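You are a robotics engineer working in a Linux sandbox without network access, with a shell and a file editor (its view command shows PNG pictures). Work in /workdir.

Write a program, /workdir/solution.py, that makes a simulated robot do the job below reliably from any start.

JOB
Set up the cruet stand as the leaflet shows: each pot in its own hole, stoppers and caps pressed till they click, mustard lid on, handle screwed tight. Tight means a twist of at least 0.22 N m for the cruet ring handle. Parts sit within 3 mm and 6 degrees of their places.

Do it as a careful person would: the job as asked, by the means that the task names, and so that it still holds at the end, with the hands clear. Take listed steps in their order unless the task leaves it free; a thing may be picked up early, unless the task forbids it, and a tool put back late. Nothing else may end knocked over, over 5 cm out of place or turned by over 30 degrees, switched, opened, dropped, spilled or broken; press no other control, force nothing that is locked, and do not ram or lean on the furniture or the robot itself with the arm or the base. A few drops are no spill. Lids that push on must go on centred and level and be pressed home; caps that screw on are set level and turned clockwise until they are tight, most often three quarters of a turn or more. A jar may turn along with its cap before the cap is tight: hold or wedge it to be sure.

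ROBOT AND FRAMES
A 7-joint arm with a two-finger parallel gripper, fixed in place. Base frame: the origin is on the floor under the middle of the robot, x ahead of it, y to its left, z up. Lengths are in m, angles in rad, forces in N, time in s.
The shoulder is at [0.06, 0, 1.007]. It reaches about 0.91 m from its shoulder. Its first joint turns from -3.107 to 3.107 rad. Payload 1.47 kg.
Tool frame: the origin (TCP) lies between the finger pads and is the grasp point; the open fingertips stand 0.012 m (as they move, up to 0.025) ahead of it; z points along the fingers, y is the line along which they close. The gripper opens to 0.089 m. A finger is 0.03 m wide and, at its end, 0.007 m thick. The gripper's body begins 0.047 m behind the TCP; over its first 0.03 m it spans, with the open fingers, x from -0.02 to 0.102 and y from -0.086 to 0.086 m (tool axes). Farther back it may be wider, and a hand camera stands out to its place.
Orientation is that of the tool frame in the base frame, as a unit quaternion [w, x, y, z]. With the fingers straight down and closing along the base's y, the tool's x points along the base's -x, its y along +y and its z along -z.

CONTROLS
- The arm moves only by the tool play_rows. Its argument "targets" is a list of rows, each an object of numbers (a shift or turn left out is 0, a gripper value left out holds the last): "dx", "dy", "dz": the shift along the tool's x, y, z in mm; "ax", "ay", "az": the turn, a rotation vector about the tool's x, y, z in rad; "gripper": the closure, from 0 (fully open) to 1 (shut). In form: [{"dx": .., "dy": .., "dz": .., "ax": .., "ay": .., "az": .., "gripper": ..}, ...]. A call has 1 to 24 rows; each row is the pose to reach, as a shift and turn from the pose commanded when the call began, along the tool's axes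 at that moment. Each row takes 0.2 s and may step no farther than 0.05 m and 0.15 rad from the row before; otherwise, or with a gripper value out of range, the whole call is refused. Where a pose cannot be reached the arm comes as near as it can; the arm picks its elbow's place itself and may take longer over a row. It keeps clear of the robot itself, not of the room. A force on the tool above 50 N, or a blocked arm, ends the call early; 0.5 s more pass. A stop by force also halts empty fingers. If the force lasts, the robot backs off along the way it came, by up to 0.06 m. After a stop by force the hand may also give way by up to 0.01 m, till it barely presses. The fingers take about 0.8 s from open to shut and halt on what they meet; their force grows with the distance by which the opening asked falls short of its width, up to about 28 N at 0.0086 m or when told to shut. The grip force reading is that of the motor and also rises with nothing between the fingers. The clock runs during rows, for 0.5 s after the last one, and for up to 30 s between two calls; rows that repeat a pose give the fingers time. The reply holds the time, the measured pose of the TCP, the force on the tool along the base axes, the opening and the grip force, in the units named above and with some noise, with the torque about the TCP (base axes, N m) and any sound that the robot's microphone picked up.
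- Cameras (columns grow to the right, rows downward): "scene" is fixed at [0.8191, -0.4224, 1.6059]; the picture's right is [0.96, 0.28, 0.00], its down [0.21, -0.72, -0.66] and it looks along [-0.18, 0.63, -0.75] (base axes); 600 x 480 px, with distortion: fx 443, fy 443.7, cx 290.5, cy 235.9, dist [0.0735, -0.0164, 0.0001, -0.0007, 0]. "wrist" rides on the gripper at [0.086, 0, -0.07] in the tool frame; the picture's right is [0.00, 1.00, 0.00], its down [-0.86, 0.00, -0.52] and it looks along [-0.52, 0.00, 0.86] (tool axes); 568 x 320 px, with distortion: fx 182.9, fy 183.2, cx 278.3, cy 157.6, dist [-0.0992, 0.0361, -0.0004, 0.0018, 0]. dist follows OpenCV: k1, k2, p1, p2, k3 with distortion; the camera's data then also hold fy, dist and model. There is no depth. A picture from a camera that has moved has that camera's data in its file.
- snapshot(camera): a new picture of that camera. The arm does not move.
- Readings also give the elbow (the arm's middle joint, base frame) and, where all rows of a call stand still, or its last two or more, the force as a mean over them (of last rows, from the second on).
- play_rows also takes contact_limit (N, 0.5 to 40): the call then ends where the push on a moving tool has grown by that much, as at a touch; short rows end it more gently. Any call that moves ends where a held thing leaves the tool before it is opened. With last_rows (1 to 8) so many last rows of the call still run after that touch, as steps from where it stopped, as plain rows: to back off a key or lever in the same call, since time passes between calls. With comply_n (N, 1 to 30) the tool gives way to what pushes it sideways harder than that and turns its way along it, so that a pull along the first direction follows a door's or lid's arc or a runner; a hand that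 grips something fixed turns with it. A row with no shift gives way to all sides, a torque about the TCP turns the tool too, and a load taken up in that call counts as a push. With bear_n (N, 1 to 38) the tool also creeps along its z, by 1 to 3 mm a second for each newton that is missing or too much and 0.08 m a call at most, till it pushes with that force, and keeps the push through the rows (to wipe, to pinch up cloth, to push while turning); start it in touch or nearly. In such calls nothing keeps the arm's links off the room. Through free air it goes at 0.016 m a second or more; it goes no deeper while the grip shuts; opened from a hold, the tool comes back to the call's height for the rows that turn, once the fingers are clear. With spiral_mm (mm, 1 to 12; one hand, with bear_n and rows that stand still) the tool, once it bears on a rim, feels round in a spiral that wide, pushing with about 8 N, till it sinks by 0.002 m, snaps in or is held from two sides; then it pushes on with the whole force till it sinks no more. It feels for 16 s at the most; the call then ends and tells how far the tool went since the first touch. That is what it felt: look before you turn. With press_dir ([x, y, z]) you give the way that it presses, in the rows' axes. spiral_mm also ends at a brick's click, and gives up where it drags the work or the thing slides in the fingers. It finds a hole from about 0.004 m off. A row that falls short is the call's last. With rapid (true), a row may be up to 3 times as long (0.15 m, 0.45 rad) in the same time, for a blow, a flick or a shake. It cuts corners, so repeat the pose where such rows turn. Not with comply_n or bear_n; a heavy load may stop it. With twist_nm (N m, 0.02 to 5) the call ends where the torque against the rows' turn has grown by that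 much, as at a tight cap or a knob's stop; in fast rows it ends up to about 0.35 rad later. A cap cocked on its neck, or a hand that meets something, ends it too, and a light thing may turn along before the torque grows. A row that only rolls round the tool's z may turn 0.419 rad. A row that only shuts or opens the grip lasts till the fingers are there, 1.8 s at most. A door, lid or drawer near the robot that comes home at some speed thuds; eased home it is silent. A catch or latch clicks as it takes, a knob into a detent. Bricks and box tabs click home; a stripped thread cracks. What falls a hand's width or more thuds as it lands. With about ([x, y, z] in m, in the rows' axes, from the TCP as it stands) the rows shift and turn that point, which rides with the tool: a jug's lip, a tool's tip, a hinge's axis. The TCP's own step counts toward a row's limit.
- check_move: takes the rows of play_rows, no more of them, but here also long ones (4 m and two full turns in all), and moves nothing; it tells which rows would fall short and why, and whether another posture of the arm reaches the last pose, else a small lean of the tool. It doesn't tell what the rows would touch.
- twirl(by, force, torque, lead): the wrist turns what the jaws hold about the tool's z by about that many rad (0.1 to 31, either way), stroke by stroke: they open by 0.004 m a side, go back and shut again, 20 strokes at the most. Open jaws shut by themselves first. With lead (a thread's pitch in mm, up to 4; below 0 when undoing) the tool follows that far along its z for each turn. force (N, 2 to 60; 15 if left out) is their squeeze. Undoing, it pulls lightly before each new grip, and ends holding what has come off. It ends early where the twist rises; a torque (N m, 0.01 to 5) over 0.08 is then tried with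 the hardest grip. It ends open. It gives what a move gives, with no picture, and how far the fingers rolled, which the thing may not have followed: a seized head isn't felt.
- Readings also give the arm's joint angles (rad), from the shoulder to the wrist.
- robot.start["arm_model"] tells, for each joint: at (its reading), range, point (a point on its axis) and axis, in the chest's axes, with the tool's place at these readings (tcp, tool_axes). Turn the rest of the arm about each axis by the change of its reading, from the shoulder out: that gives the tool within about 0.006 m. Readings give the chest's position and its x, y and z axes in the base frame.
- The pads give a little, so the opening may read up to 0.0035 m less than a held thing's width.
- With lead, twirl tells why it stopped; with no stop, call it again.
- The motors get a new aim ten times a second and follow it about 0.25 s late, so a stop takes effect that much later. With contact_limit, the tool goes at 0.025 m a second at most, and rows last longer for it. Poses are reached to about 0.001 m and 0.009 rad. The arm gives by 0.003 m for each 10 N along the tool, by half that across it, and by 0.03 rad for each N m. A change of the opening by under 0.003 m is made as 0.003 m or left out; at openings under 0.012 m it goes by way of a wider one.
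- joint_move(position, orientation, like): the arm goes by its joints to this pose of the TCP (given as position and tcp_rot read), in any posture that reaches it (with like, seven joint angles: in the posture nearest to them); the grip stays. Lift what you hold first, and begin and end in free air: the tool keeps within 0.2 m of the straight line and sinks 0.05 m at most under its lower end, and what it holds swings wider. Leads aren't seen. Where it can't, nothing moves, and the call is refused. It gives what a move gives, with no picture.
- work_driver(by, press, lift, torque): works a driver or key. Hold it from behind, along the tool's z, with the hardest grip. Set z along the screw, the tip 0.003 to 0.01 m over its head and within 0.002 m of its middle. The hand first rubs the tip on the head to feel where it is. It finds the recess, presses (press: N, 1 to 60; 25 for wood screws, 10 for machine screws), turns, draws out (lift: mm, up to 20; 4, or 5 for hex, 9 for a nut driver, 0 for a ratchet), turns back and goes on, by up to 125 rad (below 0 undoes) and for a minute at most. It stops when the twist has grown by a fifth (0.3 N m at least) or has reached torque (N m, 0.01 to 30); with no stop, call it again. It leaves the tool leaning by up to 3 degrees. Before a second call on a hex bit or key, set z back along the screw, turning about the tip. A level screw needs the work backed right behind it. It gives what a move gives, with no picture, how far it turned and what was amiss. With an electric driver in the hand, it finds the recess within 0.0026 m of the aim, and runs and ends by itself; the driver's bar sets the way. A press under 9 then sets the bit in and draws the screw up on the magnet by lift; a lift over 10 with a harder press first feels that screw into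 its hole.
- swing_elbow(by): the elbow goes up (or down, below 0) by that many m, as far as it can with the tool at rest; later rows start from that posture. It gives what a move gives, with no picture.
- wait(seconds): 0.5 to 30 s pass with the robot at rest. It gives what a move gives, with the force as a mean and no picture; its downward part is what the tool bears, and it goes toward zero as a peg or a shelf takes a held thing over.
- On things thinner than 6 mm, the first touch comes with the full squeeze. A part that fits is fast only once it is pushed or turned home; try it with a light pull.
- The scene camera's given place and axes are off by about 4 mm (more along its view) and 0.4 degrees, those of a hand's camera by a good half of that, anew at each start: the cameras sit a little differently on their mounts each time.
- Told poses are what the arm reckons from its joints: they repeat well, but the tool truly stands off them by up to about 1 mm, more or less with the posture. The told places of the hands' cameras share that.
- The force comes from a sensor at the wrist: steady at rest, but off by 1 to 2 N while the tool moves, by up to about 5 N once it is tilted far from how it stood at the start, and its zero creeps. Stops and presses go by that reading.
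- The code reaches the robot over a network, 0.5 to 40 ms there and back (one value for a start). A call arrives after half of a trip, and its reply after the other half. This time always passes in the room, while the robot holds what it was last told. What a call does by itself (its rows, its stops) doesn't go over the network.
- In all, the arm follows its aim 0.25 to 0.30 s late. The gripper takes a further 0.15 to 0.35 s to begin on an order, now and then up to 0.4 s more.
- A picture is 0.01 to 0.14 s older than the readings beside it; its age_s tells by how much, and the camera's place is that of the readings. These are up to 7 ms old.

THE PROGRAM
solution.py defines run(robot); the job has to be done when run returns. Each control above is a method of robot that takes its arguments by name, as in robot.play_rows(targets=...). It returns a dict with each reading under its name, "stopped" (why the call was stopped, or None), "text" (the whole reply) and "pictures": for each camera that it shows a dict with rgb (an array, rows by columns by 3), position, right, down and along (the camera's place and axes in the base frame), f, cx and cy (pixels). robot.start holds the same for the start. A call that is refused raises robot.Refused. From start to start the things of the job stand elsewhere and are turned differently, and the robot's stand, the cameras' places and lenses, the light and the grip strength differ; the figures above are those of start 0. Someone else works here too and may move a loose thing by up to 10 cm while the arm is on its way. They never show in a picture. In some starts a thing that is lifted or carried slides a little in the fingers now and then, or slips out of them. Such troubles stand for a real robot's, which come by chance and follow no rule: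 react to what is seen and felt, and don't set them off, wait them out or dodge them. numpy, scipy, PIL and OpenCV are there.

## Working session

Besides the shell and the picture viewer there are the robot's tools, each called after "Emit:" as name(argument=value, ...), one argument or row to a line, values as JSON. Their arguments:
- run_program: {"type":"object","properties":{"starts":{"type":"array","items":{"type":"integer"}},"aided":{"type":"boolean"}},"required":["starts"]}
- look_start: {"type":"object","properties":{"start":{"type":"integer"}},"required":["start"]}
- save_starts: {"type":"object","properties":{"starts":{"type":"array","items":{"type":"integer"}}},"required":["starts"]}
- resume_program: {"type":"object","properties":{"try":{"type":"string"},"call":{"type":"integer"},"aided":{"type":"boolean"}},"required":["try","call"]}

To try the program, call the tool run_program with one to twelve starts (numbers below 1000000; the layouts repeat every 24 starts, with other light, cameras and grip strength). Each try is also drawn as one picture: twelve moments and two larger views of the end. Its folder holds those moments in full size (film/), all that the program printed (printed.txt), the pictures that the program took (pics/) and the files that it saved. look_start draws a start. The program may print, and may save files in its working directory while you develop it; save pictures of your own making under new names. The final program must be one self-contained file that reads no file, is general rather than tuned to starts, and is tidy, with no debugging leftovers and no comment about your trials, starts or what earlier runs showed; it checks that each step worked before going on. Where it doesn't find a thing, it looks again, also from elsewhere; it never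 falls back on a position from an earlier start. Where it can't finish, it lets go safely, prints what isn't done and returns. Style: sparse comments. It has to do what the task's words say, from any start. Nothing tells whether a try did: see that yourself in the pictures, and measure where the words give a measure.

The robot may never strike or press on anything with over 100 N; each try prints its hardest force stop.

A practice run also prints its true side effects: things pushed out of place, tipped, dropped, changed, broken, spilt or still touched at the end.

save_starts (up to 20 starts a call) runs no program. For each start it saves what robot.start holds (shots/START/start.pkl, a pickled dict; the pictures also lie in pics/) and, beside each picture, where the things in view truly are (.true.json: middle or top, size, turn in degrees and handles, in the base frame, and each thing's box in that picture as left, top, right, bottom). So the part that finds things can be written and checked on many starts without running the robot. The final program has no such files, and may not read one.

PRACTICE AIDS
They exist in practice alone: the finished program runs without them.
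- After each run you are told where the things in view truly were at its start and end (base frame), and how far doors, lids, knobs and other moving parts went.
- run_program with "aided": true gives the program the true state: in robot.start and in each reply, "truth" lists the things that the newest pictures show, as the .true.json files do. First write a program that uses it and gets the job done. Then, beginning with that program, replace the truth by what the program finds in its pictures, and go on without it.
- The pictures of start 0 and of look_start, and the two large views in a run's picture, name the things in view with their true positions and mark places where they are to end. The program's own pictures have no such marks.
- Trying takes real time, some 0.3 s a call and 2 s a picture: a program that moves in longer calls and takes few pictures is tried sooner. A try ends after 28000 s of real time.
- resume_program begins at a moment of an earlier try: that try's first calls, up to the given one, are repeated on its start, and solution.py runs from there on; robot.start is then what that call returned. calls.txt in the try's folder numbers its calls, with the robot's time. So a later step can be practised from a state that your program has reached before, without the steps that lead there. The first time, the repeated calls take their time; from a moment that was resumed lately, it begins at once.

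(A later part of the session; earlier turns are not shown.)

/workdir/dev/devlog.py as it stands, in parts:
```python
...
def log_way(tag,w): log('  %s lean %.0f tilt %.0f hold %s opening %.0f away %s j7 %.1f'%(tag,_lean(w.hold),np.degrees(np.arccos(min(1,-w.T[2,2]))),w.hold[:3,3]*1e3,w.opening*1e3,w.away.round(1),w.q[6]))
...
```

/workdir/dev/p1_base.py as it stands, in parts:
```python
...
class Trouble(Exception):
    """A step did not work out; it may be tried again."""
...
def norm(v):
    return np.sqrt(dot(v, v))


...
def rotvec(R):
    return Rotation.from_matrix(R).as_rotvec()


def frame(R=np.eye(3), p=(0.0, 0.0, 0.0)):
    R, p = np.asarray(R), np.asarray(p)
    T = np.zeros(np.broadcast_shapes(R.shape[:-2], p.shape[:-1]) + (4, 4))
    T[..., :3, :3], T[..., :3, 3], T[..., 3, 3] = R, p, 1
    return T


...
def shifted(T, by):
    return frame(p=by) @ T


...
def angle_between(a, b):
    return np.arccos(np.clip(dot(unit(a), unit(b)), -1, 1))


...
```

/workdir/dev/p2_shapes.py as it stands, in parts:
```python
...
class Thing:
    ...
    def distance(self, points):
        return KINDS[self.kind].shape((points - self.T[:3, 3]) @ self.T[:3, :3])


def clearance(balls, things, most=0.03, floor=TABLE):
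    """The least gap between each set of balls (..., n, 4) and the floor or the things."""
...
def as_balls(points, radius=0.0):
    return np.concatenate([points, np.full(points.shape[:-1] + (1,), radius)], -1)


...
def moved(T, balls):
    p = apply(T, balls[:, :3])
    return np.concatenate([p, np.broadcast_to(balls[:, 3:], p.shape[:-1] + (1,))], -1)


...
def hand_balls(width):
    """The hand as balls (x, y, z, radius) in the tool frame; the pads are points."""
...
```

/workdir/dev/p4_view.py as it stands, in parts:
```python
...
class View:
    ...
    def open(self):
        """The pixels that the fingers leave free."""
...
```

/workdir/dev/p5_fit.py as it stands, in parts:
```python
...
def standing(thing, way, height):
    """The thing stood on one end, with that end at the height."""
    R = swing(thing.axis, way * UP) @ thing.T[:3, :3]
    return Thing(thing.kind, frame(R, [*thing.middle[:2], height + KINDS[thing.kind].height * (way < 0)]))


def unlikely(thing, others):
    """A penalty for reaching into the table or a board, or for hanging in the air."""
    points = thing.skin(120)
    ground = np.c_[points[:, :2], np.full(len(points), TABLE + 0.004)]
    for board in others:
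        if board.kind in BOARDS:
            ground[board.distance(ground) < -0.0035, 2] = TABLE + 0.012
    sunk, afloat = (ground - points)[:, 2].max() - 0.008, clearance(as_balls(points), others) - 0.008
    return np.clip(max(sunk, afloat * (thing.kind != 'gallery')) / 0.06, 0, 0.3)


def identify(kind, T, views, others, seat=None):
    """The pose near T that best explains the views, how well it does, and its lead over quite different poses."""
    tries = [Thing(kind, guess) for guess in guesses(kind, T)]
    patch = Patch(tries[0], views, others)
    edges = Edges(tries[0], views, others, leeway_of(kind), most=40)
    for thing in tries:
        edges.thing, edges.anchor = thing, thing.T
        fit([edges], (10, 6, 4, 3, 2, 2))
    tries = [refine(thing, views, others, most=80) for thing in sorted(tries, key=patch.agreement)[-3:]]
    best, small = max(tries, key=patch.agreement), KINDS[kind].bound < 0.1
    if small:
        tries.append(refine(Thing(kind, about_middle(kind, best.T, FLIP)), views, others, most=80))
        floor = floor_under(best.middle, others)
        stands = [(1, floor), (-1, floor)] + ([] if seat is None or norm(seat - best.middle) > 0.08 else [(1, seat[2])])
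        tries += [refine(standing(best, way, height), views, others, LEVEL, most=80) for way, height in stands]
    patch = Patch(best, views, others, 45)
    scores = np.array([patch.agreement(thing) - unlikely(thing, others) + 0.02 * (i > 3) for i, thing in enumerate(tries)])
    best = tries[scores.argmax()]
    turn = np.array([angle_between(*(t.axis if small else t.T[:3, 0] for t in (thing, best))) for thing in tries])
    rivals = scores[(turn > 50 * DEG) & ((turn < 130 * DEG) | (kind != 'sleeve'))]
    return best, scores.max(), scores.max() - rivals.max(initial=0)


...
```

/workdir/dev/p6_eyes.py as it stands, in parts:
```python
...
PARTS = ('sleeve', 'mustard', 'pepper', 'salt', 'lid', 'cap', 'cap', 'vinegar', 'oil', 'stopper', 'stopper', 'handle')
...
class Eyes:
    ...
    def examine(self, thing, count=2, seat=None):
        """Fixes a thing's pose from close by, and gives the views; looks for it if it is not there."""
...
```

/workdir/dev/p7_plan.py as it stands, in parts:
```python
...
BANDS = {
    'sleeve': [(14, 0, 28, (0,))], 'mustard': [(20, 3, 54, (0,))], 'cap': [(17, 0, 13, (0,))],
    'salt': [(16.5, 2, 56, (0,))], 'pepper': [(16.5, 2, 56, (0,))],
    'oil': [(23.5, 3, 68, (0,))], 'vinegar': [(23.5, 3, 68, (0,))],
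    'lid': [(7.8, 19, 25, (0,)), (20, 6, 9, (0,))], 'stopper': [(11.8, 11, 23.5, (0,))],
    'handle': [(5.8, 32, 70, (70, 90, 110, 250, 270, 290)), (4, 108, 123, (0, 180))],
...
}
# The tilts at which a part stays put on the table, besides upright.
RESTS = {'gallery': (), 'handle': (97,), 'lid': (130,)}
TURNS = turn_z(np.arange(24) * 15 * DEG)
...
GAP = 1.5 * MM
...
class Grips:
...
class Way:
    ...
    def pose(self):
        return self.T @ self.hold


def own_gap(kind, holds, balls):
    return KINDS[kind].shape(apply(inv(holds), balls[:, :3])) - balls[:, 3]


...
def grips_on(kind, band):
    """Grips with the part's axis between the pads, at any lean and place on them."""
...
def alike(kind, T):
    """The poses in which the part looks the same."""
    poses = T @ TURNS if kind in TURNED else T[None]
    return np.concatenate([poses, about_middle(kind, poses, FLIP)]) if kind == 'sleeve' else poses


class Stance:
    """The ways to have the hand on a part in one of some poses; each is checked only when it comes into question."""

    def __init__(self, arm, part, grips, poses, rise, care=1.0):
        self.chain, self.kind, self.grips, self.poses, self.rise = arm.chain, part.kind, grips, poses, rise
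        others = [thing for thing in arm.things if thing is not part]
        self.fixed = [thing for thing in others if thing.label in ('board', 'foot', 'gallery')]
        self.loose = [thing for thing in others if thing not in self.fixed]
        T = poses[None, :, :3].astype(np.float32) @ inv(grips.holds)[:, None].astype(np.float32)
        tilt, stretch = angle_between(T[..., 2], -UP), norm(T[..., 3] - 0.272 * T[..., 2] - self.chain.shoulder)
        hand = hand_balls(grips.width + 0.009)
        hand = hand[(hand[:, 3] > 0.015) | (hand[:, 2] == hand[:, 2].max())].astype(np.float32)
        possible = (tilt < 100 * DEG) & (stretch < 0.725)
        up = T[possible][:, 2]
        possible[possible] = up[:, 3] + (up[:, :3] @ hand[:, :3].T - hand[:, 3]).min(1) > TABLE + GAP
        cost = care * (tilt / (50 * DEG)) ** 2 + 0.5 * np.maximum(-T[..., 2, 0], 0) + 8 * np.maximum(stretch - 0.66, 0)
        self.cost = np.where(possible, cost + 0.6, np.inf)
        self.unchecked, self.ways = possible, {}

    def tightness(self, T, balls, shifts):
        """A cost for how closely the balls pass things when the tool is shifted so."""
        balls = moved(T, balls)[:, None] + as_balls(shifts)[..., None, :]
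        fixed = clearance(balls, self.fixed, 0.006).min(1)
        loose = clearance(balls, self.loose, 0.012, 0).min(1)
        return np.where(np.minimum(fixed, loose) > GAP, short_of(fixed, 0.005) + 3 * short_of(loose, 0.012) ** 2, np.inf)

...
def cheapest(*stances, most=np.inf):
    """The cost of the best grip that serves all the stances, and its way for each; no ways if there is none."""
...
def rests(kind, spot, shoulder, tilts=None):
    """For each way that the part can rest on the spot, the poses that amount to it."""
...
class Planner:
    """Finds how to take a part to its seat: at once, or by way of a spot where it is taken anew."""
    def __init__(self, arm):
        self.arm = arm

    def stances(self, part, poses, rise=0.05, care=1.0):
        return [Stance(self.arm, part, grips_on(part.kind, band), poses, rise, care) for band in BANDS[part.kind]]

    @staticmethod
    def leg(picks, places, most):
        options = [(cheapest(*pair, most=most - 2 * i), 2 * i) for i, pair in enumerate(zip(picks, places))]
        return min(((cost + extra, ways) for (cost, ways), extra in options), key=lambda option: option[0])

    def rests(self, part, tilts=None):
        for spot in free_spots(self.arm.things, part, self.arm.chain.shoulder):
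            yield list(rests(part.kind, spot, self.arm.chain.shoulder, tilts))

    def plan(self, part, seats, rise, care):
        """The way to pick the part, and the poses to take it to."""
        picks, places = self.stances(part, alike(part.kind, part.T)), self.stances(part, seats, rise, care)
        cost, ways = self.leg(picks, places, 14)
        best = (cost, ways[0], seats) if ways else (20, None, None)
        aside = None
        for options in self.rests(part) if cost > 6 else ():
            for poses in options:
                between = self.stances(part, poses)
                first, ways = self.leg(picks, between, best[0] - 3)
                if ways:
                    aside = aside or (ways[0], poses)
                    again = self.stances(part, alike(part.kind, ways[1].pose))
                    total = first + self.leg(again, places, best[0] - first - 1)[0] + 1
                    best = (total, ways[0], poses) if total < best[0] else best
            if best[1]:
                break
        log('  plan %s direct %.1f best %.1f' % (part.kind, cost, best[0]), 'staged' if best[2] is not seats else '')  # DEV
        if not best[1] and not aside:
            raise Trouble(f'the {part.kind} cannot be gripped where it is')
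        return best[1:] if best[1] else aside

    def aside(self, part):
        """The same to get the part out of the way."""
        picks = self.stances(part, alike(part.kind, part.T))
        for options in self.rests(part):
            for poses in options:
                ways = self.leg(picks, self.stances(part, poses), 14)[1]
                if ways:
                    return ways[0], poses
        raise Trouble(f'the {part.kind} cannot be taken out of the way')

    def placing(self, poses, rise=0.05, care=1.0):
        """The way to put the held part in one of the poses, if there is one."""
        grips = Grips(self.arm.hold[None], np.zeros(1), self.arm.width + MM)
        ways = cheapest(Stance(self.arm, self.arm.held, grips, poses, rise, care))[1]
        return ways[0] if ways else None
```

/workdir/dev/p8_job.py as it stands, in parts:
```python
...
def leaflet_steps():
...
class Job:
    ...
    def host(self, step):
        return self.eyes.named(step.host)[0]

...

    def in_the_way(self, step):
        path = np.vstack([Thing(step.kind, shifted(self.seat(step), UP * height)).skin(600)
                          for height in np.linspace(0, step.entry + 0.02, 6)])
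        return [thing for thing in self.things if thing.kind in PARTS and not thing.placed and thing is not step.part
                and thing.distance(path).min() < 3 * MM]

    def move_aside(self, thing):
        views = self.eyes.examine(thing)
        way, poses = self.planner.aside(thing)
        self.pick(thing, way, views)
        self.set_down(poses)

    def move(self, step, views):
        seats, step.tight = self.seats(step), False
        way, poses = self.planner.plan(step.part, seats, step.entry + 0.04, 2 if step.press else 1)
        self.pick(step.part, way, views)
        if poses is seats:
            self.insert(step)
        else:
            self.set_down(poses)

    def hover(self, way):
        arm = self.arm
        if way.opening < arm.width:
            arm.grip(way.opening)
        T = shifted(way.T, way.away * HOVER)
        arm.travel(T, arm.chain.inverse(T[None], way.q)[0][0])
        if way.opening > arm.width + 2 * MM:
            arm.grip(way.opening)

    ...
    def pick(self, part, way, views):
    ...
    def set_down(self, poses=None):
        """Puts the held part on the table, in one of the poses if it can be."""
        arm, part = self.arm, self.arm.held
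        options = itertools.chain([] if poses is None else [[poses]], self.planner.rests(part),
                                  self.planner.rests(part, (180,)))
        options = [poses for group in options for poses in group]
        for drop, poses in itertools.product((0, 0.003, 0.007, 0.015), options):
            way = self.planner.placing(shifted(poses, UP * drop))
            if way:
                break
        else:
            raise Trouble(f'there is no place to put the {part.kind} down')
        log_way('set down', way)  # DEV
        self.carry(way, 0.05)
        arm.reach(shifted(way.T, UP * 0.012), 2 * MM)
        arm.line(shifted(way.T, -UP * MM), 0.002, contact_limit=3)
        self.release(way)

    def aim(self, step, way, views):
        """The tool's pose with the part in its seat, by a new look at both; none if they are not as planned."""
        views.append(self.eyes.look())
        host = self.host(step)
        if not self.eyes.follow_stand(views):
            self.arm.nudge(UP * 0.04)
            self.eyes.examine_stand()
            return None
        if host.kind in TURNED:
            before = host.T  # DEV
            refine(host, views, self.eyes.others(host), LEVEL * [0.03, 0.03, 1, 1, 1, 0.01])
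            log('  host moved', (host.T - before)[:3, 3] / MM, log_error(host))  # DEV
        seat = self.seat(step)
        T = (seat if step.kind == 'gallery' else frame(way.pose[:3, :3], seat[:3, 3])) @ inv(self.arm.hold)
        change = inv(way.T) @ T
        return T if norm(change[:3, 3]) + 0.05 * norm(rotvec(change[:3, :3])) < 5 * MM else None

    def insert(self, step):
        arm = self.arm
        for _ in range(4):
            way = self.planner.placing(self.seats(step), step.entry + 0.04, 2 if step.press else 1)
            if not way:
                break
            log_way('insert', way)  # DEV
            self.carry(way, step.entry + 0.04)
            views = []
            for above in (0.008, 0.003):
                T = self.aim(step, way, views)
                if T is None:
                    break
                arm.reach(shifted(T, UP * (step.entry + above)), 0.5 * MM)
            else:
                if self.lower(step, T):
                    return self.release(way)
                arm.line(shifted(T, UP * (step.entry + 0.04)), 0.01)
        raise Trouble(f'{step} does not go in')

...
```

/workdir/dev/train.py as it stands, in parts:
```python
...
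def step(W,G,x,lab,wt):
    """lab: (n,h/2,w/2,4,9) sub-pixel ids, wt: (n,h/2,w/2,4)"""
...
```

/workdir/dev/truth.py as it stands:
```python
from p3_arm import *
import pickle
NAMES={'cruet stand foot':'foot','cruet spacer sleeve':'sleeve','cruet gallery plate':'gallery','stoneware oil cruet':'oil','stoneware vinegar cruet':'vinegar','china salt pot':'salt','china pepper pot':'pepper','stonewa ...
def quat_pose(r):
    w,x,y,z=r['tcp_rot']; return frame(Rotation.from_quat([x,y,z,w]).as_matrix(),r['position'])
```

```bash
cd /workdir/dev; cat brief.sh; for s in 66 61; do echo == $s; grep -v '^    \.' ../runs/022_start$s/log.txt | awk '/= the stopper/{f=1} f' | cut -c1-170 | head -60; done
```

```text
#!/bin/bash
# one line per step: brief.sh RUN...
for r in "$@"; do echo "### $r"; grep 'TROUBLE\|SEEK\|REFUSED\|====\|plan \|lowered [0-9]* True\|lowered 10\|turned\|press lean\|truth moved\|heard: [^s]' /workdir/runs/$r/log.txt | sed 's/.*heard/heard/; s/lowered \([0-9]*\) \(.\).* left/L\1\2/; s/plan [a-z]* direct/p/; s/press lean.*/press/; s/\] \[.*/]/' | grep -v '^ *p \([0-3]\).* best \1' | cut -c1-70 | awk '/=====/{printf " %s:",$3;next}{gsub(/  +/," ");printf " |%s",$0}' | cut -c1-${W:-900}; echo; done
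== 66
========= the stopper on the vinegar
  examine stopper 0.81 lead 0.16 [0.78 0.79] ERR [0.8 0.1 0. ] tilt 0/0
  off seat [-360.173  113.926 -116.986] tilt 0
  plan stopper direct 2.4 best 2.4 
  grasp lean 0 tilt 0 hold [ 6.     0.    39.779] opening 44 away [-0.  0.  1.] j7 -2.4
  confirm 0.81 shift 0.3
  confirmed ERR [0.8 0.  0.1] tilt 0/0
  hold [ 6.31   0.    39.846] lean 0.2
  in hand firm 0.63 [0.1 0.1 0.3] 0.2 slid 0.63 [ 1.1  0.1 -1.6] 13.7 prior ERR [-0.3  0.2  0.6] tilt 0/0
  insert lean 0 tilt 0 hold [ 6.31   0.    39.846] opening 44 away [0. 0. 1.] j7 1.1
  in hand firm 0.00 [0. 0. 0.] 0.0 slid 0.00 [ 36.7   0.  -33.9] 16.4 prior ERR [1.2 1.  0.1] tilt 0/0
  stand gallery 0.15 ERR [-2.  -2.2  0. ] tilt 0/0 yaw 1.3
  host by net ERR [ 0.2 -0.6 -0.2] tilt 0/0
  host moved [ 1.742 -0.885 -0.27 ] ERR [ 0.2 -0.6 -0.2] tilt 0/0
  in hand firm 0.00 [-0.  0. -0.] 0.0 slid 0.00 [ 30.3   0.  -36.9] 27.5 prior ERR [ 1.1  0.1 -0.5] tilt 0/0
  stand gallery 0.34 ERR [-0.  -0.8  0. ] tilt 0/0 yaw 0.7
  host by net ERR [ 0.2 -0.5 -0. ] tilt 0/0
  host moved [-0.308  0.081  0.201] ERR [ 0.2 -0.5 -0. ] tilt 0/0
  hold [ 6.31   0.    39.846] lean 0.2
  lowered 5 False left [-0.347  0.926  1.513] [-0.5 -0.4  1. ]
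  seated stopper 0.42 lead 0.04 ERR [-7.2  7.8 14.7] tilt 26/0
  truly off seat [-0.177  0.547  0.038] ERR [0. 0. 0.] tilt 0/0
  stand gallery 0.67 ERR [0.5 1.5 0. ] tilt 0/0 yaw -0.7
  off seat [0.139 0.531 0.037] tilt 0
========= the stopper on the oil
  examine stopper 0.75 lead 0.05 [0.73 0.73] ERR [ 1.2 -0.3  0.1] tilt 180/180
  off seat [-32.089  78.924 -96.97 ] tilt 180
  plan stopper direct inf best 20.0 staged
TROUBLE the stopper cannot be gripped where it is
  examine stopper 0.73 lead 0.01 [0.72 0.7 ] ERR [ 0.6 -0.  -0.4] tilt 180/180
  examine stopper 0.73 lead 0.02 [0.72 0.7  0.7 ] ERR [ 0.4 -0.1 -0.6] tilt 180/180
  examine stopper 0.72 lead 0.01 [0.71 0.7  0.69 0.69] ERR [ 0.7 -0.2 -0.5] tilt 180/180
  off seat [-32.593  78.972 -97.553] tilt 180
  plan stopper direct inf best 20.0 staged
TROUBLE the stopper cannot be gripped where it is
  examine stopper 0.73 lead 0.01 [0.71 0.71] ERR [ 0.5 -0.1 -0.4] tilt 180/180
  examine stopper 0.73 lead 0.01 [0.71 0.69 0.72] ERR [ 0.7 -0.1 -0.2] tilt 180/180
  examine stopper 0.73 lead 0.01 [0.71 0.69 0.72 0.7 ] ERR [ 0.9 -0.2 -0.2] tilt 180/180
  off seat [-32.368  79.    -97.245] tilt 180
  plan stopper direct inf best 20.0 staged
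TROUBLE the stopper cannot be gripped where it is
  examine stopper 0.73 lead 0.02 [0.7  0.71] ERR [ 0.3 -0.2 -0.5] tilt 180/180
  examine stopper 0.74 lead 0.03 [0.7  0.7  0.74] ERR [ 0.4 -0.2 -0.4] tilt 180/180
  examine stopper 0.73 lead 0.03 [0.71 0.7  0.73 0.7 ] ERR [ 0.6 -0.3 -0.5] tilt 180/180
  off seat [-32.677  78.905 -97.501] tilt 180
  plan stopper direct inf best 20.0 staged
TROUBLE the stopper cannot be gripped where it is
  examine stopper 0.74 lead 0.02 [0.7  0.72] ERR [ 0.5 -0.  -0.3] tilt 180/180
  examine stopper 0.74 lead 0.03 [0.7  0.72 0.71] ERR [ 0.5 -0.1 -0.3] tilt 180/180
  examine stopper 0.73 lead 0.02 [0.7  0.72 0.71 0.7 ] ERR [ 0.8 -0.2 -0.3] tilt 180/180
  off seat [-32.552  79.029 -97.324] tilt 180
  plan stopper direct inf best 20.0 staged
TROUBLE the stopper cannot be gripped where it is
  examine stopper 0.73 lead 0.01 [0.71 0.71] ERR [ 0.2  0.1 -0.5] tilt 180/180
  examine stopper 0.73 lead 0.02 [0.71 0.7  0.7 ] ERR [ 0.3 -0.  -0.6] tilt 180/180
  examine stopper 0.73 lead 0.02 [0.7  0.7  0.7  0.71] ERR [ 0.6 -0.2 -0.6] tilt 180/180
  off seat [-32.67   79.024 -97.583] tilt 180
  plan stopper direct inf best 20.0 staged
TROUBLE the stopper cannot be gripped where it is
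  examine stopper 0.74 lead 0.03 [0.72 0.72] ERR [ 0.2 -0.1 -1. ] tilt 180/180
== 61
========= the stopper on the vinegar
  examine stopper 0.80 lead 0.17 [0.78 0.78] ERR [ 0.1 -1.  -1. ] tilt 0/0
  off seat [-370.347  251.598 -118.015] tilt 0
  plan stopper direct 2.4 best 2.4 
  grasp lean 0 tilt 0 hold [-6.    -0.    39.779] opening 44 away [ 0. -0.  1.] j7 1.0
  confirm 0.80 shift 0.4
  confirmed ERR [ 0.1 -1.  -1. ] tilt 0/0
  hold [-5.79   0.    39.084] lean 0.0
  in hand firm 0.60 [ 0.6 -0.1  0.7] -0.0 slid 0.56 [ 4.2 -0.  -4.2] 30.1 prior ERR [-1.4 -0.3 -1. ] tilt 0/0
  insert lean 0 tilt 0 hold [-5.79   0.    39.084] opening 44 away [0. 0. 1.] j7 1.2
  in hand firm 0.00 [-0. -0. -0.] 0.0 slid 0.00 [ 41.6  -0.  -41.8] 43.5 prior ERR [-0.9  0.3 -1.1] tilt 0/0
  stand gallery 0.04 ERR [-0.5 -0.2  0. ] tilt 0/0 yaw -0.3
  host by net ERR [-0.1 -1.7 -0.1] tilt 0/0
  host moved [-0.447  0.633 -0.049] ERR [ 0.  0. -0.] tilt 0/0
  in hand firm 0.06 [-0.  0. -0.] 0.0 slid 0.03 [ 13.5   0.  -24.1] 23.2 prior ERR [-1.   0.  -0.4] tilt 0/0
  stand gallery 0.05 ERR [-0.5 -0.2  0. ] tilt 0/0 yaw -0.3
  host by net ERR [-0.3 -1.5 -0.1] tilt 1/0
  host moved [ 0.001 -0.    -0.002] ERR [ 0.  0. -0.] tilt 1/0
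  hold [-5.79   0.    39.084] lean 0.0
  lowered 5 False left [0.181 0.054 0.323] [ 0.  -0.2  0.8]
  seated stopper 0.46 lead 0.01 ERR [-1.   2.1 -0.6] tilt 0/0
  truly off seat [-0.    -1.     1.008] ERR [0. 0. 0.] tilt 0/0
  stand gallery 0.65 ERR [-1.9  3.5  0. ] tilt 1/0 yaw -0.9
  off seat [-0.671 -1.549  1.015] tilt 0
  press lean 0 tilt 0 hold [-0.     0.    58.359] opening 20 away [-0.  0.  1.] j7 -2.9
  seated stopper 0.36 lead 0.01 ERR [ 9.1 -2.1 -9. ] tilt 93/0
  truly off seat [-0.671 -0.549  0.015] ERR [0. 0. 0.] tilt 0/0
  stand gallery 0.23 ERR [-0.1 -0.3  0. ] tilt 1/0 yaw -0.3
  off seat [-0.412  0.132  0.04 ] tilt 0
========= the stopper on the oil
  examine stopper 0.74 lead 0.01 [0.73 0.71] ERR [-0.9 -1.  -4.7] tilt 0/180
  examine stopper 0.72 lead 0.02 [0.69 0.71 0.71] ERR [-0.8 -0.9 -0.6] tilt 180/180
  examine stopper 0.73 lead 0.02 [0.68 0.71 0.73 0.7 ] ERR [-0.5 -0.6 -1.1] tilt 180/180
  off seat [-181.922  -33.439  -98.067] tilt 180
  plan stopper direct inf best 20.0 staged
TROUBLE the stopper cannot be gripped where it is
  examine stopper 0.72 lead 0.01 [0.69 0.73] ERR [-0.8 -0.6 -5.1] tilt 0/180
  examine stopper 0.72 lead 0.01 [0.66 0.69 0.73] ERR [-1.2 -0.4 -0.5] tilt 180/180
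  examine stopper 0.72 lead 0.00 [0.71 0.73 0.69 0.76] ERR [-0.9 -0.6 -5.7] tilt 0/180
  off seat [-182.387  -33.453 -130.747] tilt 0
  plan stopper direct 2.4 best 2.4 
  grasp lean 0 tilt 0 hold [-6.    -0.    39.779] opening 44 away [0. 0. 1.] j7 -2.3
  confirm 0.64 shift 0.5
  confirmed ERR [-1.  -0.6 -6.5] tilt 0/180
  hold [-6.39   0.    39.655] lean 0.0
  in hand firm 0.00 [0. 0. 0.] -0.0 slid 0.00 [0. 0. 0.] -0.0 prior ERR [ 0.  -0.3 -6.3] tilt 0/180
  truth shifts the hold [ 0.043  0.    -6.304]
TROUBLE the stopper on the oil does not go in
  set down lean 0 tilt 0 hold [-6.347  0.    33.351] opening 44 away [0. 0. 1.] j7 -1.6
  examine stopper 0.75 lead 0.04 [0.74 0.8 ] ERR [ 0.2 -0.4 -6.2] tilt 0/180
  examine stopper 0.75 lead 0.05 [0.73 0.8  0.78] ERR [ 0.2 -0.8 -6.7] tilt 0/180
  off seat [ -97.285  120.35  -123.755] tilt 0
  plan stopper direct 2.4 best 2.4 
  grasp lean 0 tilt 0 hold [-6.    -0.    39.779] opening 44 away [-0.  0.  1.] j7 -2.2
  confirm 0.77 shift 0.3
  confirmed ERR [ 0.2 -0.6 -7.5] tilt 0/180
  hold [-5.961  0.    39.516] lean 0.1
  in hand firm 0.25 [-0.5  0.  -0.5] -0.1 slid 0.25 [ 1.3  0.  -4.2] -1.7 prior ERR [-0.  -0.4 -7.9] tilt 0/180
  truth shifts the hold [-0.017  0.    -7.862]
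TROUBLE the stopper on the oil does not go in
```

```bash
cd /workdir/dev; cat t6.py; cat /tmp/a.txt /tmp/b.txt | grep -v -E "nix|ret =|arrmean" | cut -c1-200
```

```text
# planner offline on fitted poses
from truth import *
from p7_plan import *
import glob,sys,time
class R: pass
STEPS=[('sleeve','foot',(0,0,22),76),('gallery','foot',(0,0,50),48)]+[(k,'gallery',SEATS[k][:2]+(-28,),34) for k in('mustard','pepper','salt')]+[('lid','mustard',(0,0,48),6),('cap','pepper',(0,0,56),8),('cap','salt',(0,0,56),8)]+[(k,'gallery',SEATS[k][:2]+(-28,),34) for k in('vinegar','oil')]+[('stopper','vinegar',(0,0,103),11),('stopper','oil',(0,0,103),11),('handle','gallery',(0,0,35),13)]
def desc(w):
    a=w.hold[:3,2]; return 'lean%d/tilt%d/o%d'%(np.arctan2(a[0],-a[2])/DEG,angle_between(w.T[:3,2],-UP)/DEG,(w.opening-w.width)/MM+.5)
for r in sorted(glob.glob('../runs/011_start[371]*')+glob.glob('../runs/012_start*'))[int(sys.argv[1])::int(sys.argv[2])]:
    F=pickle.load(open(r+'/fitted.pkl','rb')); n=int(r.split('start')[-1]); rb=R(); rb.start=pickle.load(open(f'../shots/{n%24}/start.pkl','rb'))
    things=[Thing(e['k'],e['T']) for e in F['I'] if 9 in e['idx']]; A=Arm(rb,things); P=Planner(A); print('=====',r,n%24)
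    import p7_plan; p7_plan.log=lambda *a: print(*a,end=' ')
    for k,h,off,entry in STEPS:
        part=next(t for t in things if t.kind==k and not t.placed); host=next(t for t in things if t.kind==h)
        S=host.T@frame(p=np.multiply(off,MM)); seats=S[None] if k=='gallery' else S@TURNS
        for _ in range(3):
            t0=time.time()
            try: way,poses=P.plan(part,seats,entry*MM+.04,2 if k in('cap','stopper','lid') else 1)
            except Trouble as e: print('!!!!',e); break
            A.held,A.hold,A.width=part,way.hold,way.width-MM; w2=P.placing(poses,entry*MM+.04 if poses is seats else .05); A.held=None
            print('[t%d r%.2f]'%(angle_between(part.axis,UP)/DEG,norm((part.middle-A.chain.shoulder)[:2])),desc(way),'->',desc(w2) if w2 else '!!!!','%.1fs'%(time.time()-t0),flush=True)
            if not w2: break
            part.T=w2.pose
            if poses is seats: break
        part.T=frame(S[:3,:3],S[:3,3]); part.placed=True
022_start48 140 [ 0.6 -0.3 -0.2] [-5.5  3.5  3.3] med 0.73 y0 -0.6 sd 0.4 sleeve/20 0.75 oil/90 0.92 vinegar/90 0.88 salt/90 0.75 cap/19 0.85 vinegar/90 0.90
 63s
022_start63 69 [-1.5  1.6 -0.7] [-1.3  1.6 -0.1] med 0.32 y0 0.0 sd nan sleeve/90 0.11 gallery/4 0.95 stopper/92 0.49 handle/98 0.52
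 22s
022_start64 152 [-1.6  0.3  3.3] [-2.5 -0.1 -1.3] med 0.70 y0 0.7 sd 0.6 pepper/64 0.56 cap/25 0.78 handle/90 0.59
```

```bash
cd /workdir/dev; for s in 62 55 66 61; do echo == $s; grep -v '^    \. [0-9]* [0-9]' ../runs/022_start$s/log.txt | grep -B5 'does not go in' | cut -c1-150 | head -24; done
```

```text
== 62
  confirmed ERR [ 0.2 -2.  -2.2] tilt 0/0
  hold [-9.179  0.    31.945] lean 10.4
  in hand firm 0.00 [0. 0. 0.] 0.0 slid 0.00 [0. 0. 0.] 0.0 prior ERR [ 1.8  0.  -1.8] tilt 0/0
  truth shifts the hold [-1.379  0.    -2.048]
    . 43 picture #15
TROUBLE the sleeve on the foot does not go in
--
  confirm 0.68 shift 2.0
  confirmed ERR [ 0.3  0.  -0.6] tilt 180/0
  hold [-0.204  0.    31.031] lean -0.3
  in hand firm 0.03 [0. 0. 0.] 0.0 slid 0.03 [0. 0. 0.] 0.0 prior ERR [ 0.7  0.7 -1.2] tilt 1/0
    . 114 picture #43
TROUBLE the sleeve on the foot does not go in
== 55
  confirmed ERR [-0.   0.4 -0.5] tilt 0/0
  hold [-21.833   0.     59.966] lean 20.1
  in hand firm 0.82 [-0.3  0.1 -0.7] -0.0 slid 0.83 [-2.4  0.1 -0.9] 3.5 prior ERR [ 0.1  2.  -0.9] tilt 0/0
  truth shifts the hold [-1.563  0.    -1.527]
    . 186 picture #52
TROUBLE the pepper on the gallery does not go in
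--
  confirm 0.41 shift 1.1
  confirmed ERR [0.3 0.7 0.3] tilt 0/0
  hold [-8.219  0.    61.552] lean 9.7
  in hand firm 0.78 [ 0.1  0.1 -0.2] 0.8 slid 0.83 [-12.    0.    4.2] 11.2 prior ERR [0.1 1.  0.4] tilt 0/0
    . 208 picture #56
TROUBLE the pepper on the gallery does not go in
== 66
  confirm 0.82 shift 0.9
  confirmed ERR [ 0.4  0.3 -0.4] tilt 180/0
  hold [ 0.882  0.    31.594] lean -0.2
  in hand firm 0.50 [-0.7  0.  -0.5] -0.7 slid 0.52 [-2.5  0.1  1.2] -2.1 prior ERR [ 1.6  0.8 -0.3] tilt 0/0
    . 45 picture #15
TROUBLE the sleeve on the foot does not go in
--
  confirm 0.94 shift 0.9
  confirmed ERR [ 0.1 -0.1 -0. ] tilt 90/90
  hold [-60.156   0.     18.934] lean 90.1
  in hand firm 0.90 [-0.2  0.2  0.1] -0.8 slid 0.90 [-0.2  0.2  0.3] -1.1 prior ERR [-0.4  1.2  0.8] tilt 90/90
    . 405 picture #100
TROUBLE the vinegar on the gallery does not go in
== 61
  confirm 0.67 shift 0.7
  confirmed ERR [-0.9 -0.2 -1.3] tilt 180/0
  hold [-9.561  0.    31.27 ] lean 10.1
  in hand firm 0.10 [0. 0. 0.] 0.0 slid 0.10 [1.4 0.  3.1] 16.4 prior ERR [-1.2 -1.  -1.1] tilt 0/0
    . 44 picture #16
TROUBLE the sleeve on the foot does not go in
--
  confirmed ERR [-0.5 -1.4 -1.4] tilt 180/0
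  hold [ 1.069  0.    32.254] lean -0.4
  in hand firm 0.05 [0. 0. 0.] -0.0 slid 0.05 [1.1 0.  0.8] 1.5 prior ERR [-0.3 -1.7 -1.5] tilt 0/0
  truth shifts the hold [-1.593 -0.    -1.503]
    . 70 picture #20
TROUBLE the sleeve on the foot does not go in
--
  confirmed ERR [-1.2 -0.5 -0.9] tilt 0/0
  hold [ 0.008  0.    59.999] lean -0.1
  in hand firm 0.94 [ 0.5  0.  -0.4] 1.1 slid 0.94 [ 1.3  0.  -1.1] 1.3 prior ERR [-1.  -1.6 -1.3] tilt 0/0
  truth shifts the hold [ 1.549  0.    -1.298]
    . 167 picture #42
TROUBLE the mustard on the gallery does not go in
--
  confirmed ERR [-1.  -0.6 -6.5] tilt 0/180
  hold [-6.39   0.    39.655] lean 0.0
  in hand firm 0.00 [0. 0. 0.] -0.0 slid 0.00 [0. 0. 0.] -0.0 prior ERR [ 0.  -0.3 -6.3] tilt 0/180
```

```bash
cd /workdir/dev; export OPENBLAS_NUM_THREADS=1; cat > t7.py <<'E'
# offline: why placing fails
from p8_job import *
import sys
class R: pass
def load(run,i):
    S=pickle.load(open(f'../runs/{run}/shots.pkl','rb')); s=S[i]; n=int(run.split('start')[-1]); rb=R(); rb.start=pickle.load(open(f'../shots/{n%24}/start.pkl','rb'))
    things=[Thing(*t) for t in s['things']]; A=Arm(rb,things); A.q,A.T,A.width=s['q'],s['T'],s['width']
    if s['held']: A.held=Thing(s['held'],s['T']@s['hold']); A.hold=s['hold']; things.append(A.held)
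    return A,s
if __name__=='__main__':
  for run,i in [('022_start62',15),('022_start62',43),('022_start55',52),('022_start55',56),('022_start66',15),('022_start66',100),('022_start61',16),('022_start61',20),('022_start61',42)]:
    A,s=load(run,i); P=Planner(A); st=next(x for x in leaflet_steps() if x.kind==A.held.kind); host=next(t for t in A.things if t.kind==st.host)
    seats=host.T@frame(p=np.multiply(st.seat,MM))@TURNS
    print(run,i,A.held.kind,'width',A.width,'hold',A.hold[:3,3]*1e3,'way',P.placing(seats,st.entry+.04) is not None)
    T=seats@inv(A.hold); S=Stance(A,A.held,Grips(A.hold[None],np.zeros(1),A.width+MM),seats,st.entry+.04)
    print('  possible',S.unchecked.sum(),'tilt',angle_between(T[0,:3,2],-UP)/DEG)
    for w in (A.width+MM,A.width+.01,A.width+.021):
        b=moved(T,hand_balls(min(w,OPEN))); print('  ',np.round(np.minimum(clearance(b,S.fixed),clearance(b,S.loose))*1e3,1).max(), 'own',own_gap(A.held.kind,A.hold[None],hand_balls(min(w,OPEN))).min()*1e3)
E
python3 t7.py
```

```text
022_start62 15 sleeve width 0.026 hold [-10.558   0.     29.897] way False
  possible 24 tilt 10.37480256020994
   0.2 own -0.49377984592136603
   0.2 own 4.00722828819064
   0.2 own 9.50605609697834
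022_start62 43 sleeve width 0.0276 hold [-0.204  0.    31.031] way False
  possible 24 tilt 0.27131700139497056
   1.0 own 0.30190028857296136
   1.0 own 4.801482174476065
   1.0 own 10.301207138961226
022_start55 52 pepper width 0.0325 hold [-23.396   0.     58.439] way False
  possible 10 tilt 20.13023762973462
   0.7 own 0.27173477996279366
   1.5 own 4.757561876216218
   3.0 own 10.250016641857151
022_start55 56 pepper width 0.0328 hold [-8.219  0.    61.552] way False
  possible 8 tilt 9.712144108941475
   1.3 own 0.4075811749375748
   2.2 own 4.906610716586486
   3.7 own 10.401312256461157
022_start66 15 sleeve width 0.0259 hold [ 0.882  0.    31.594] way False
  possible 24 tilt 0.15736465130242763
   1.4 own -0.5247392391275711
   1.4 own 3.968865684283238
   1.4 own 9.464327316071856
022_start66 100 vinegar width 0.0467 hold [-60.156   0.     18.934] way True
  possible 13 tilt 90.0788650084712
   11.0 own 0.5304118750474058
   11.0 own 4.965023904430947
   8.9 own 10.350283993058365
022_start61 16 sleeve width 0.0268 hold [-9.561  0.    31.27 ] way False
  possible 24 tilt 10.119326038597997
   1.2 own -0.09624601136911934
   1.2 own 4.404949450063802
   1.2 own 9.907127569914058
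022_start61 20 sleeve width 0.0281 hold [-0.524  0.    30.752] way False
  possible 24 tilt 0.40896100167715543
   0.5 own 0.5610374989525526
   0.5 own 5.058569505021411
   0.5 own 10.556871890814705
022_start61 42 mustard width 0.04 hold [ 1.557  0.    58.701] way False
  possible 24 tilt 0.07773318855602987
   0.8 own 0.554129714886829
   2.0 own 5.04431157515251
   4.0 own 10.536199531981806
```

```bash
cd /workdir/dev; python3 - <<'E'
import re
p='p7_plan.py'; s=open(p).read()
s=s.replace('''    def __init__(self, arm, part, grips, poses, rise, care=1.0):
        self.chain, self.kind, self.grips, self.poses, self.rise = arm.chain, part.kind, grips, poses, rise
''','''    def __init__(self, arm, part, grips, poses, rise=0.05, care=1.0, gap=GAP):
        self.chain, self.kind, self.grips, self.poses, self.rise, self.gap = arm.chain, part.kind, grips, poses, rise, gap
''')
s=s.replace("hand[:, 3]).min(1) > TABLE + GAP","hand[:, 3]).min(1) > TABLE + gap")
s=s.replace("return np.where(np.minimum(fixed, loose) > GAP, short_of","return np.where(np.minimum(fixed, loose) > self.gap, short_of")
s=s.replace('''    def stances(self, part, poses, rise=0.05, care=1.0):
        return [Stance(self.arm, part, grips_on(part.kind, band), poses, rise, care) for band in BANDS[part.kind]]
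''','''    def stances(self, part, poses, *demands):
        return [Stance(self.arm, part, grips_on(part.kind, band), poses, *demands) for band in BANDS[part.kind]]
''')
a=s.index("    def plan(self"); b=s.index("    def aside(self")
s=s[:a]+'''    def plan(self, part, seats, rise, care):
        """The way to pick the part, and the poses to take it to."""
        picks, places = self.stances(part, alike(part.kind, part.T)), self.stances(part, seats, rise, care, 2 * GAP)
        cost, ways = self.leg(picks, places, 14)
        best = (cost, ways[0], seats) if ways else (20, None, None)
        aside = None
        for options in self.rests(part) if cost > 6 else ():
            for drop, poses in itertools.product((0, 5 * MM), options):
                first, ways = self.leg(picks, self.stances(part, shifted(poses, UP * drop)), best[0] - 3 - drop / 0.002)
                if ways:
                    aside = aside or (ways[0], poses)
                    again = self.stances(part, alike(part.kind, shifted(ways[1].pose, -UP * drop)))
                    first += 1 + drop / 0.002
                    total = first + self.leg(again, places, best[0] - first)[0]
                    best = (total, ways[0], poses) if total < best[0] else best
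            if best[1]:
                break
        log('  plan %s direct %.1f best %.1f' % (part.kind, cost, best[0]), 'staged' if best[2] is not seats else '')  # DEV
        if not best[1] and not aside:
            raise Trouble(f'the {part.kind} cannot be gripped where it is')
        return best[1:] if best[1] else aside

'''+s[b:]
a=s.index("    def placing(self")
s=s[:a]+'''    def placing(self, poses, drops, rise=0.05, care=1.0):
        """The way to put the held part in one of the poses, or to let it go just over them, if there is one."""
        grips = Grips(self.arm.hold[None], np.zeros(1), self.arm.width + MM)
        for drop in drops:
            ways = cheapest(Stance(self.arm, self.arm.held, grips, shifted(poses, UP * drop), rise, care, GAP / 2))[1]
            if ways:
                return ways[0]
        return None
'''
open(p,'w').write(s)
p='p8_job.py'; s=open(p).read()
a=s.index("        options = itertools.chain([] if poses is None"); b=s.index("        log_way('set down'")
s=s[:a]+'''        spots = [*self.planner.rests(part), *self.planner.rests(part, (180,))]
        options = [] if poses is None else [(poses, np.array([0, 2, 4, 6, 9]) * MM)]
        options += [(poses, [drop * MM]) for drop in (0, 3, 7, 15) for spot in spots for poses in spot]
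        way = next(filter(None, itertools.starmap(self.planner.placing, options)), None)
        if not way:
            raise Trouble(f'there is no place to put the {part.kind} down')
'''+s[b:]
s=s.replace("way = self.planner.placing(self.seats(step), step.entry + 0.04, 2 if step.press else 1)","way = self.planner.placing(self.seats(step), (0, 2.5 * MM), step.entry + 0.04, 2 if step.press else 1)")
s=s.replace('''        change = inv(way.T) @ T
        return T if norm(change[:3, 3]) + 0.05 * norm(rotvec(change[:3, :3])) < 5 * MM else None''','''        change = norm((T - way.T)[:3, 3] * [1, 1, 0.5]) + 0.05 * norm(rotvec((inv(way.T) @ T)[:3, :3]))
        return T if change < 5 * MM else None''')
open(p,'w').write(s)
E
cat > t8.py <<'E'
from t7 import *
import time
def desc(w):
    a=w.hold[:3,2]; return 'lean%d/tilt%d/o%d z%.0f'%(np.arctan2(a[0],-a[2])/DEG,angle_between(w.T[:3,2],-UP)/DEG,(w.opening-w.width)/MM+.5,w.hold[2,3]*1e3)
for run,i in [('022_start66',-1),('022_start61',-1),('022_start56',-1),('022_start64',-1)]:
    A,s=load(run,i); P=Planner(A)
    if A.held: continue
    part=[t for t in A.things if t.kind=='stopper' and not t.placed][0]; print(run,part.middle,part.axis)
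    part.T=standing(part,-1,TABLE).T
    st=leaflet_steps()[-2]; host=next(t for t in A.things if t.kind=='oil'); seats=host.T@frame(p=np.multiply(st.seat,MM))@TURNS
    for _ in range(4):
        t0=time.time(); way,poses=P.plan(part,seats,st.entry+.04,2)
        A.held,A.hold,A.width=part,way.hold,way.width-MM; w2=P.placing(poses,np.array([0,2,4,6,9])*MM); A.held=None
        dz=w2.pose[2,3]-poses[0][2,3]
        print(desc(way),'->',desc(w2),'drop %.1f'%(dz*1e3),'%.1fs'%(time.time()-t0),flush=True); part.T=shifted(w2.pose,-UP*dz)
        if poses is seats: break
E
export OPENBLAS_NUM_THREADS=1; python3 t8.py;  cat /tmp/a.txt /tmp/b.txt | grep -v -E "nix|ret =|arrmean" | cut -c1-200
```

```text
022_start66 [0.452 0.539 0.754] [ 0.  0. -1.]
  plan stopper direct inf best 17.3 staged
lean-119/tilt59/o20 z14 -> lean-119/tilt30/o20 z14 drop 2.0 2.5s
  plan stopper direct 9.4 best 7.5 staged
lean-29/tilt60/o20 z35 -> lean-29/tilt30/o20 z35 drop 0.0 6.0s
  plan stopper direct 2.4 best 2.4 
lean0/tilt0/o20 z40 -> lean0/tilt0/o20 z40 drop 0.0 2.6s
022_start61 [0.385 0.435 0.762] [-0.    -0.001  1.   ]
  plan stopper direct inf best 20.0 staged
022_start48 140 [ 0.6 -0.3 -0.2] [-5.5  3.5  3.3] med 0.73 y0 -0.6 sd 0.4 sleeve/20 0.75 oil/90 0.92 vinegar/90 0.88 salt/90 0.75 cap/19 0.85 vinegar/90 0.90
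 63s
022_start55 152 [-0.3 -1.6 -4.4] [-1.7  0.9 -0.5] med 0.58 y0 0.3 sd 0.4 mustard/18 0.90
 58s
022_start56 142 [ 0.3 -0.3 -2.2] [-0.5  1.7  4.6] med 0.67 y0 0.3 sd 0.7 vinegar/90 0.89 salt/90 0.64 pepper/90 0.67 mustard/16 0.89 cap/23 0.77 stopper/174 0.34
 52s
022_start63 69 [-1.5  1.6 -0.7] [-1.3  1.6 -0.1] med 0.32 y0 0.0 sd nan sleeve/90 0.11 gallery/4 0.95 stopper/92 0.49 handle/98 0.52
 22s
022_start64 152 [-1.6  0.3  3.3] [-2.5 -0.1 -1.3] med 0.70 y0 0.7 sd 0.6 pepper/64 0.56 cap/25 0.78 handle/90 0.59
 56s
022_start66 162 [-0.2 -0.4 -0.3] [1.3 3.4 0.1] med 0.68 y0 0.3 sd 0.4 oil/90 0.94 vinegar/90 0.90 mustard/17 0.94 handle/89 0.65 vinegar/90 0.94 vinegar/90 0.95 oil/90 0.93
 60s
022_start69 71 [-1.1  0.1  4.1] [-5.2  4.6  1.8] med 0.35 y0 0.0 sd nan sleeve/90 0.14 gallery/4 0.90 vinegar/90 0.89 salt/90 0.68 cap/18 0.61
 22s
022_start71 148 [0.3 1.4 0.6] [-4.5  0.4 -1.5] med 0.47 y0 -0.7 sd 0.6 gallery/4 0.91 oil/90 0.90 mustard/14 0.92 stopper/92 0.64 cap/23 0.68 mustard/90 0.37Traceback (most recent call last):
  File "/workdir/dev/t8.py", line 12, in <module>
    t0=time.time(); way,poses=P.plan(part,seats,st.entry+.04,2)
                              ~~~~~~^^^^^^^^^^^^^^^^^^^^^^^^^^^
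  File "/workdir/dev/p7_plan.py", line 225, in plan
    raise Trouble(f'the {part.kind} cannot be gripped where it is')
p1_base.Trouble: the stopper cannot be gripped where it is
```

```bash
cd /workdir/dev; python3 - <<'E'
p='p7_plan.py'; s=open(p).read()
s=s.replace("RESTS = {'gallery': (), 'handle': (97,), 'lid': (130,)}","RESTS = {'gallery': (), 'handle': (97,), 'lid': (130,), 'stopper': (90, 105)}")
s=s.replace("# The tilts at which a part stays put on the table, besides upright.","# The tilts at which a part can be let go on the table, besides upright.")
s=s.replace('''        if not best[1] and not aside:
            raise Trouble(f'the {part.kind} cannot be gripped where it is')
        return best[1:] if best[1] else aside
''','''        return best[1:] if best[1] else aside or self.aside(part)
''')
a=s.index("    def aside(self"); b=s.index("    def placing(self")
s=s[:a]+'''    def aside(self, part):
        """The same to get the part to any free spot; none if it cannot be gripped."""
        picks = self.stances(part, alike(part.kind, part.T))
        for options in itertools.chain(self.rests(part), self.rests(part, (180,))):
            for poses in options:
                ways = self.leg(picks, self.stances(part, poses), 14)[1]
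                if ways:
                    return ways[0], poses
        return None

'''+s[b:]
s=s.replace('"""The way to pick the part, and the poses to take it to."""','"""The way to pick the part and the poses to take it to, if there is any."""')
open(p,'w').write(s)
p='p8_job.py'; s=open(p).read()
a=s.index("    def move_aside(self"); b=s.index("    def hover(self")
s=s[:a]+'''    def move_aside(self, thing):
        views = self.eyes.examine(thing)
        plan = self.planner.aside(thing)
        if not plan:
            raise Trouble(f'the {thing.kind} cannot be taken out of the way')
        self.pick(thing, plan[0], views)
        self.set_down(plan[1])

    def move(self, step, views):
        part, seats, step.tight = step.part, self.seats(step), False
        plan = self.planner.plan(part, seats, step.entry + 0.04, 2 if step.press else 1)
        if not plan:
            near = [thing for thing in self.loose(step) if thing.distance(part.middle) < 0.07]
            if not near:
                raise Trouble(f'the {part.kind} cannot be gripped where it is')
            return self.move_aside(min(near, key=lambda thing: thing.distance(part.middle)))
        self.pick(part, plan[0], views)
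        if plan[1] is seats:
            self.insert(step)
        else:
            self.set_down(plan[1])

'''+s[b:]
s=s.replace('''        return [thing for thing in self.things if thing.kind in PARTS and not thing.placed and thing is not step.part
                and thing.distance(path).min() < 3 * MM]
''','''        return [thing for thing in self.loose(step) if thing.distance(path).min() < 3 * MM]
''')
s=s.replace('''    def in_the_way(self, step):''','''    def loose(self, step):
        return [thing for thing in self.things if thing.kind in PARTS and not thing.placed and thing is not step.part]

    def in_the_way(self, step):''')
open(p,'w').write(s)
p='p5_fit.py'; s=open(p).read()
s=s.replace('''def unlikely(thing, others):
    """A penalty for reaching into the table or a board, or for hanging in the air."""''','''def unlikely(thing, others, views):
    """A penalty for reaching into the table or a board, or for hanging in the air."""
    slack = min(0.02 * min(norm(view.T[:3, 3] - thing.middle) for view in views), 0.008)''')
s=s.replace('''    sunk, afloat = (ground - points)[:, 2].max() - 0.008, clearance(as_balls(points), others) - 0.008
    return np.clip(max(sunk, afloat * (thing.kind != 'gallery')) / 0.06, 0, 0.3)''','''    sunk, afloat = (ground - points)[:, 2].max() - 0.004, clearance(as_balls(points), others)
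    return np.clip((max(sunk, afloat * (thing.kind != 'gallery')) / slack - 1) * 0.12, 0, 0.3)''')
s=s.replace("unlikely(thing, others) + 0.02","unlikely(thing, others, views) + 0.02")
open(p,'w').write(s)
E
grep -n "unlikely" -A12 p5_fit.py | head -20; sed -i 's/part.T=standing(part,-1,TABLE).T/part.T=standing(part,-1,floor_under(part.middle,[t for t in A.things if t is not part])).T/' t8.py; export OPENBLAS_NUM_THREADS=1; python3 t8.py;  cat /tmp/a.txt /tmp/b.txt | grep -v -E "nix|ret =|arrmean" | cut -c1-200 | grep -c start; ps aux | grep mk3 | wc -l
```

```text
235:def unlikely(thing, others, views):
236-    """A penalty for reaching into the table or a board, or for hanging in the air."""
237-    slack = min(0.02 * min(norm(view.T[:3, 3] - thing.middle) for view in views), 0.008)
238-    points = thing.skin(120)
239-    ground = np.c_[points[:, :2], np.full(len(points), TABLE + 0.004)]
240-    for board in others:
241-        if board.kind in BOARDS:
242-            ground[board.distance(ground) < -0.0035, 2] = TABLE + 0.012
243-    sunk, afloat = (ground - points)[:, 2].max() - 0.004, clearance(as_balls(points), others)
244-    return np.clip((max(sunk, afloat * (thing.kind != 'gallery')) / slack - 1) * 0.12, 0, 0.3)
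245-
246-
247-def identify(kind, T, views, others, seat=None):
--
263:    scores = np.array([patch.agreement(thing) - unlikely(thing, others, views) + 0.02 * (i > 3) for i, thing in enumerate(tries)])
264-    best = tries[scores.argmax()]
265-    turn = np.array([angle_between(*(t.axis if small else t.T[:3, 0] for t in (thing, best))) for thing in tries])
266-    rivals = scores[(turn > 50 * DEG) & ((turn < 130 * DEG) | (kind != 'sleeve'))]
267-    return best, scores.max(), scores.max() - rivals.max(initial=0)
268-
022_start66 [0.452 0.539 0.754] [ 0.  0. -1.]
  plan stopper direct inf best 15.5 staged
lean-119/tilt59/o20 z12 -> lean-119/tilt15/o20 z12 drop 0.0 3.4s
  plan stopper direct 11.1 best 8.6 staged
lean-40/tilt65/o20 z36 -> lean-40/tilt40/o20 z36 drop 0.0 5.8s
  plan stopper direct 2.4 best 2.4 
lean0/tilt0/o20 z40 -> lean0/tilt0/o20 z40 drop 0.0 2.7s
022_start61 [0.385 0.435 0.762] [-0.    -0.001  1.   ]
  plan stopper direct inf best 15.6 staged
lean-119/tilt59/o20 z12 -> lean-119/tilt15/o20 z12 drop 0.0 5.2s
  plan stopper direct 11.2 best 10.6 staged
lean59/tilt45/o20 z29 -> lean59/tilt60/o20 z29 drop 4.0 8.7s
  plan stopper direct 2.4 best 2.4 
lean0/tilt0/o20 z40 -> lean0/tilt0/o20 z40 drop 0.0 3.2s
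022_start56 [0.095 0.525 0.762] [-0.006 -0.006  1.   ]
  plan stopper direct inf best 15.2 staged
lean-109/tilt69/o20 z12 -> lean-109/tilt5/o20 z12 drop 0.0 5.1s
  plan stopper direct 11.1 best 8.6 staged
lean-40/tilt65/o20 z36 -> lean-40/tilt40/o20 z36 drop 0.0 7.3s
  plan stopper direct 2.4 best 2.4 
lean0/tilt0/o20 z40 -> lean0/tilt0/o20 z40 drop 0.0 3.0s
022_start64 [0.075 0.535 0.762] [0.004 0.002 1.   ]
  plan stopper direct inf best 15.2 staged
lean-109/tilt70/o20 z12 -> lean-109/tilt5/o20 z12 drop 0.0 5.4s
  plan stopper direct 11.1 best 8.6 staged
lean-40/tilt65/o20 z36 -> lean-40/tilt40/o20 z36 drop 0.0 6.8s
  plan stopper direct 2.4 best 2.4 
lean0/tilt0/o20 z40 -> lean0/tilt0/o20 z40 drop 0.0 2.5s
11
3
```

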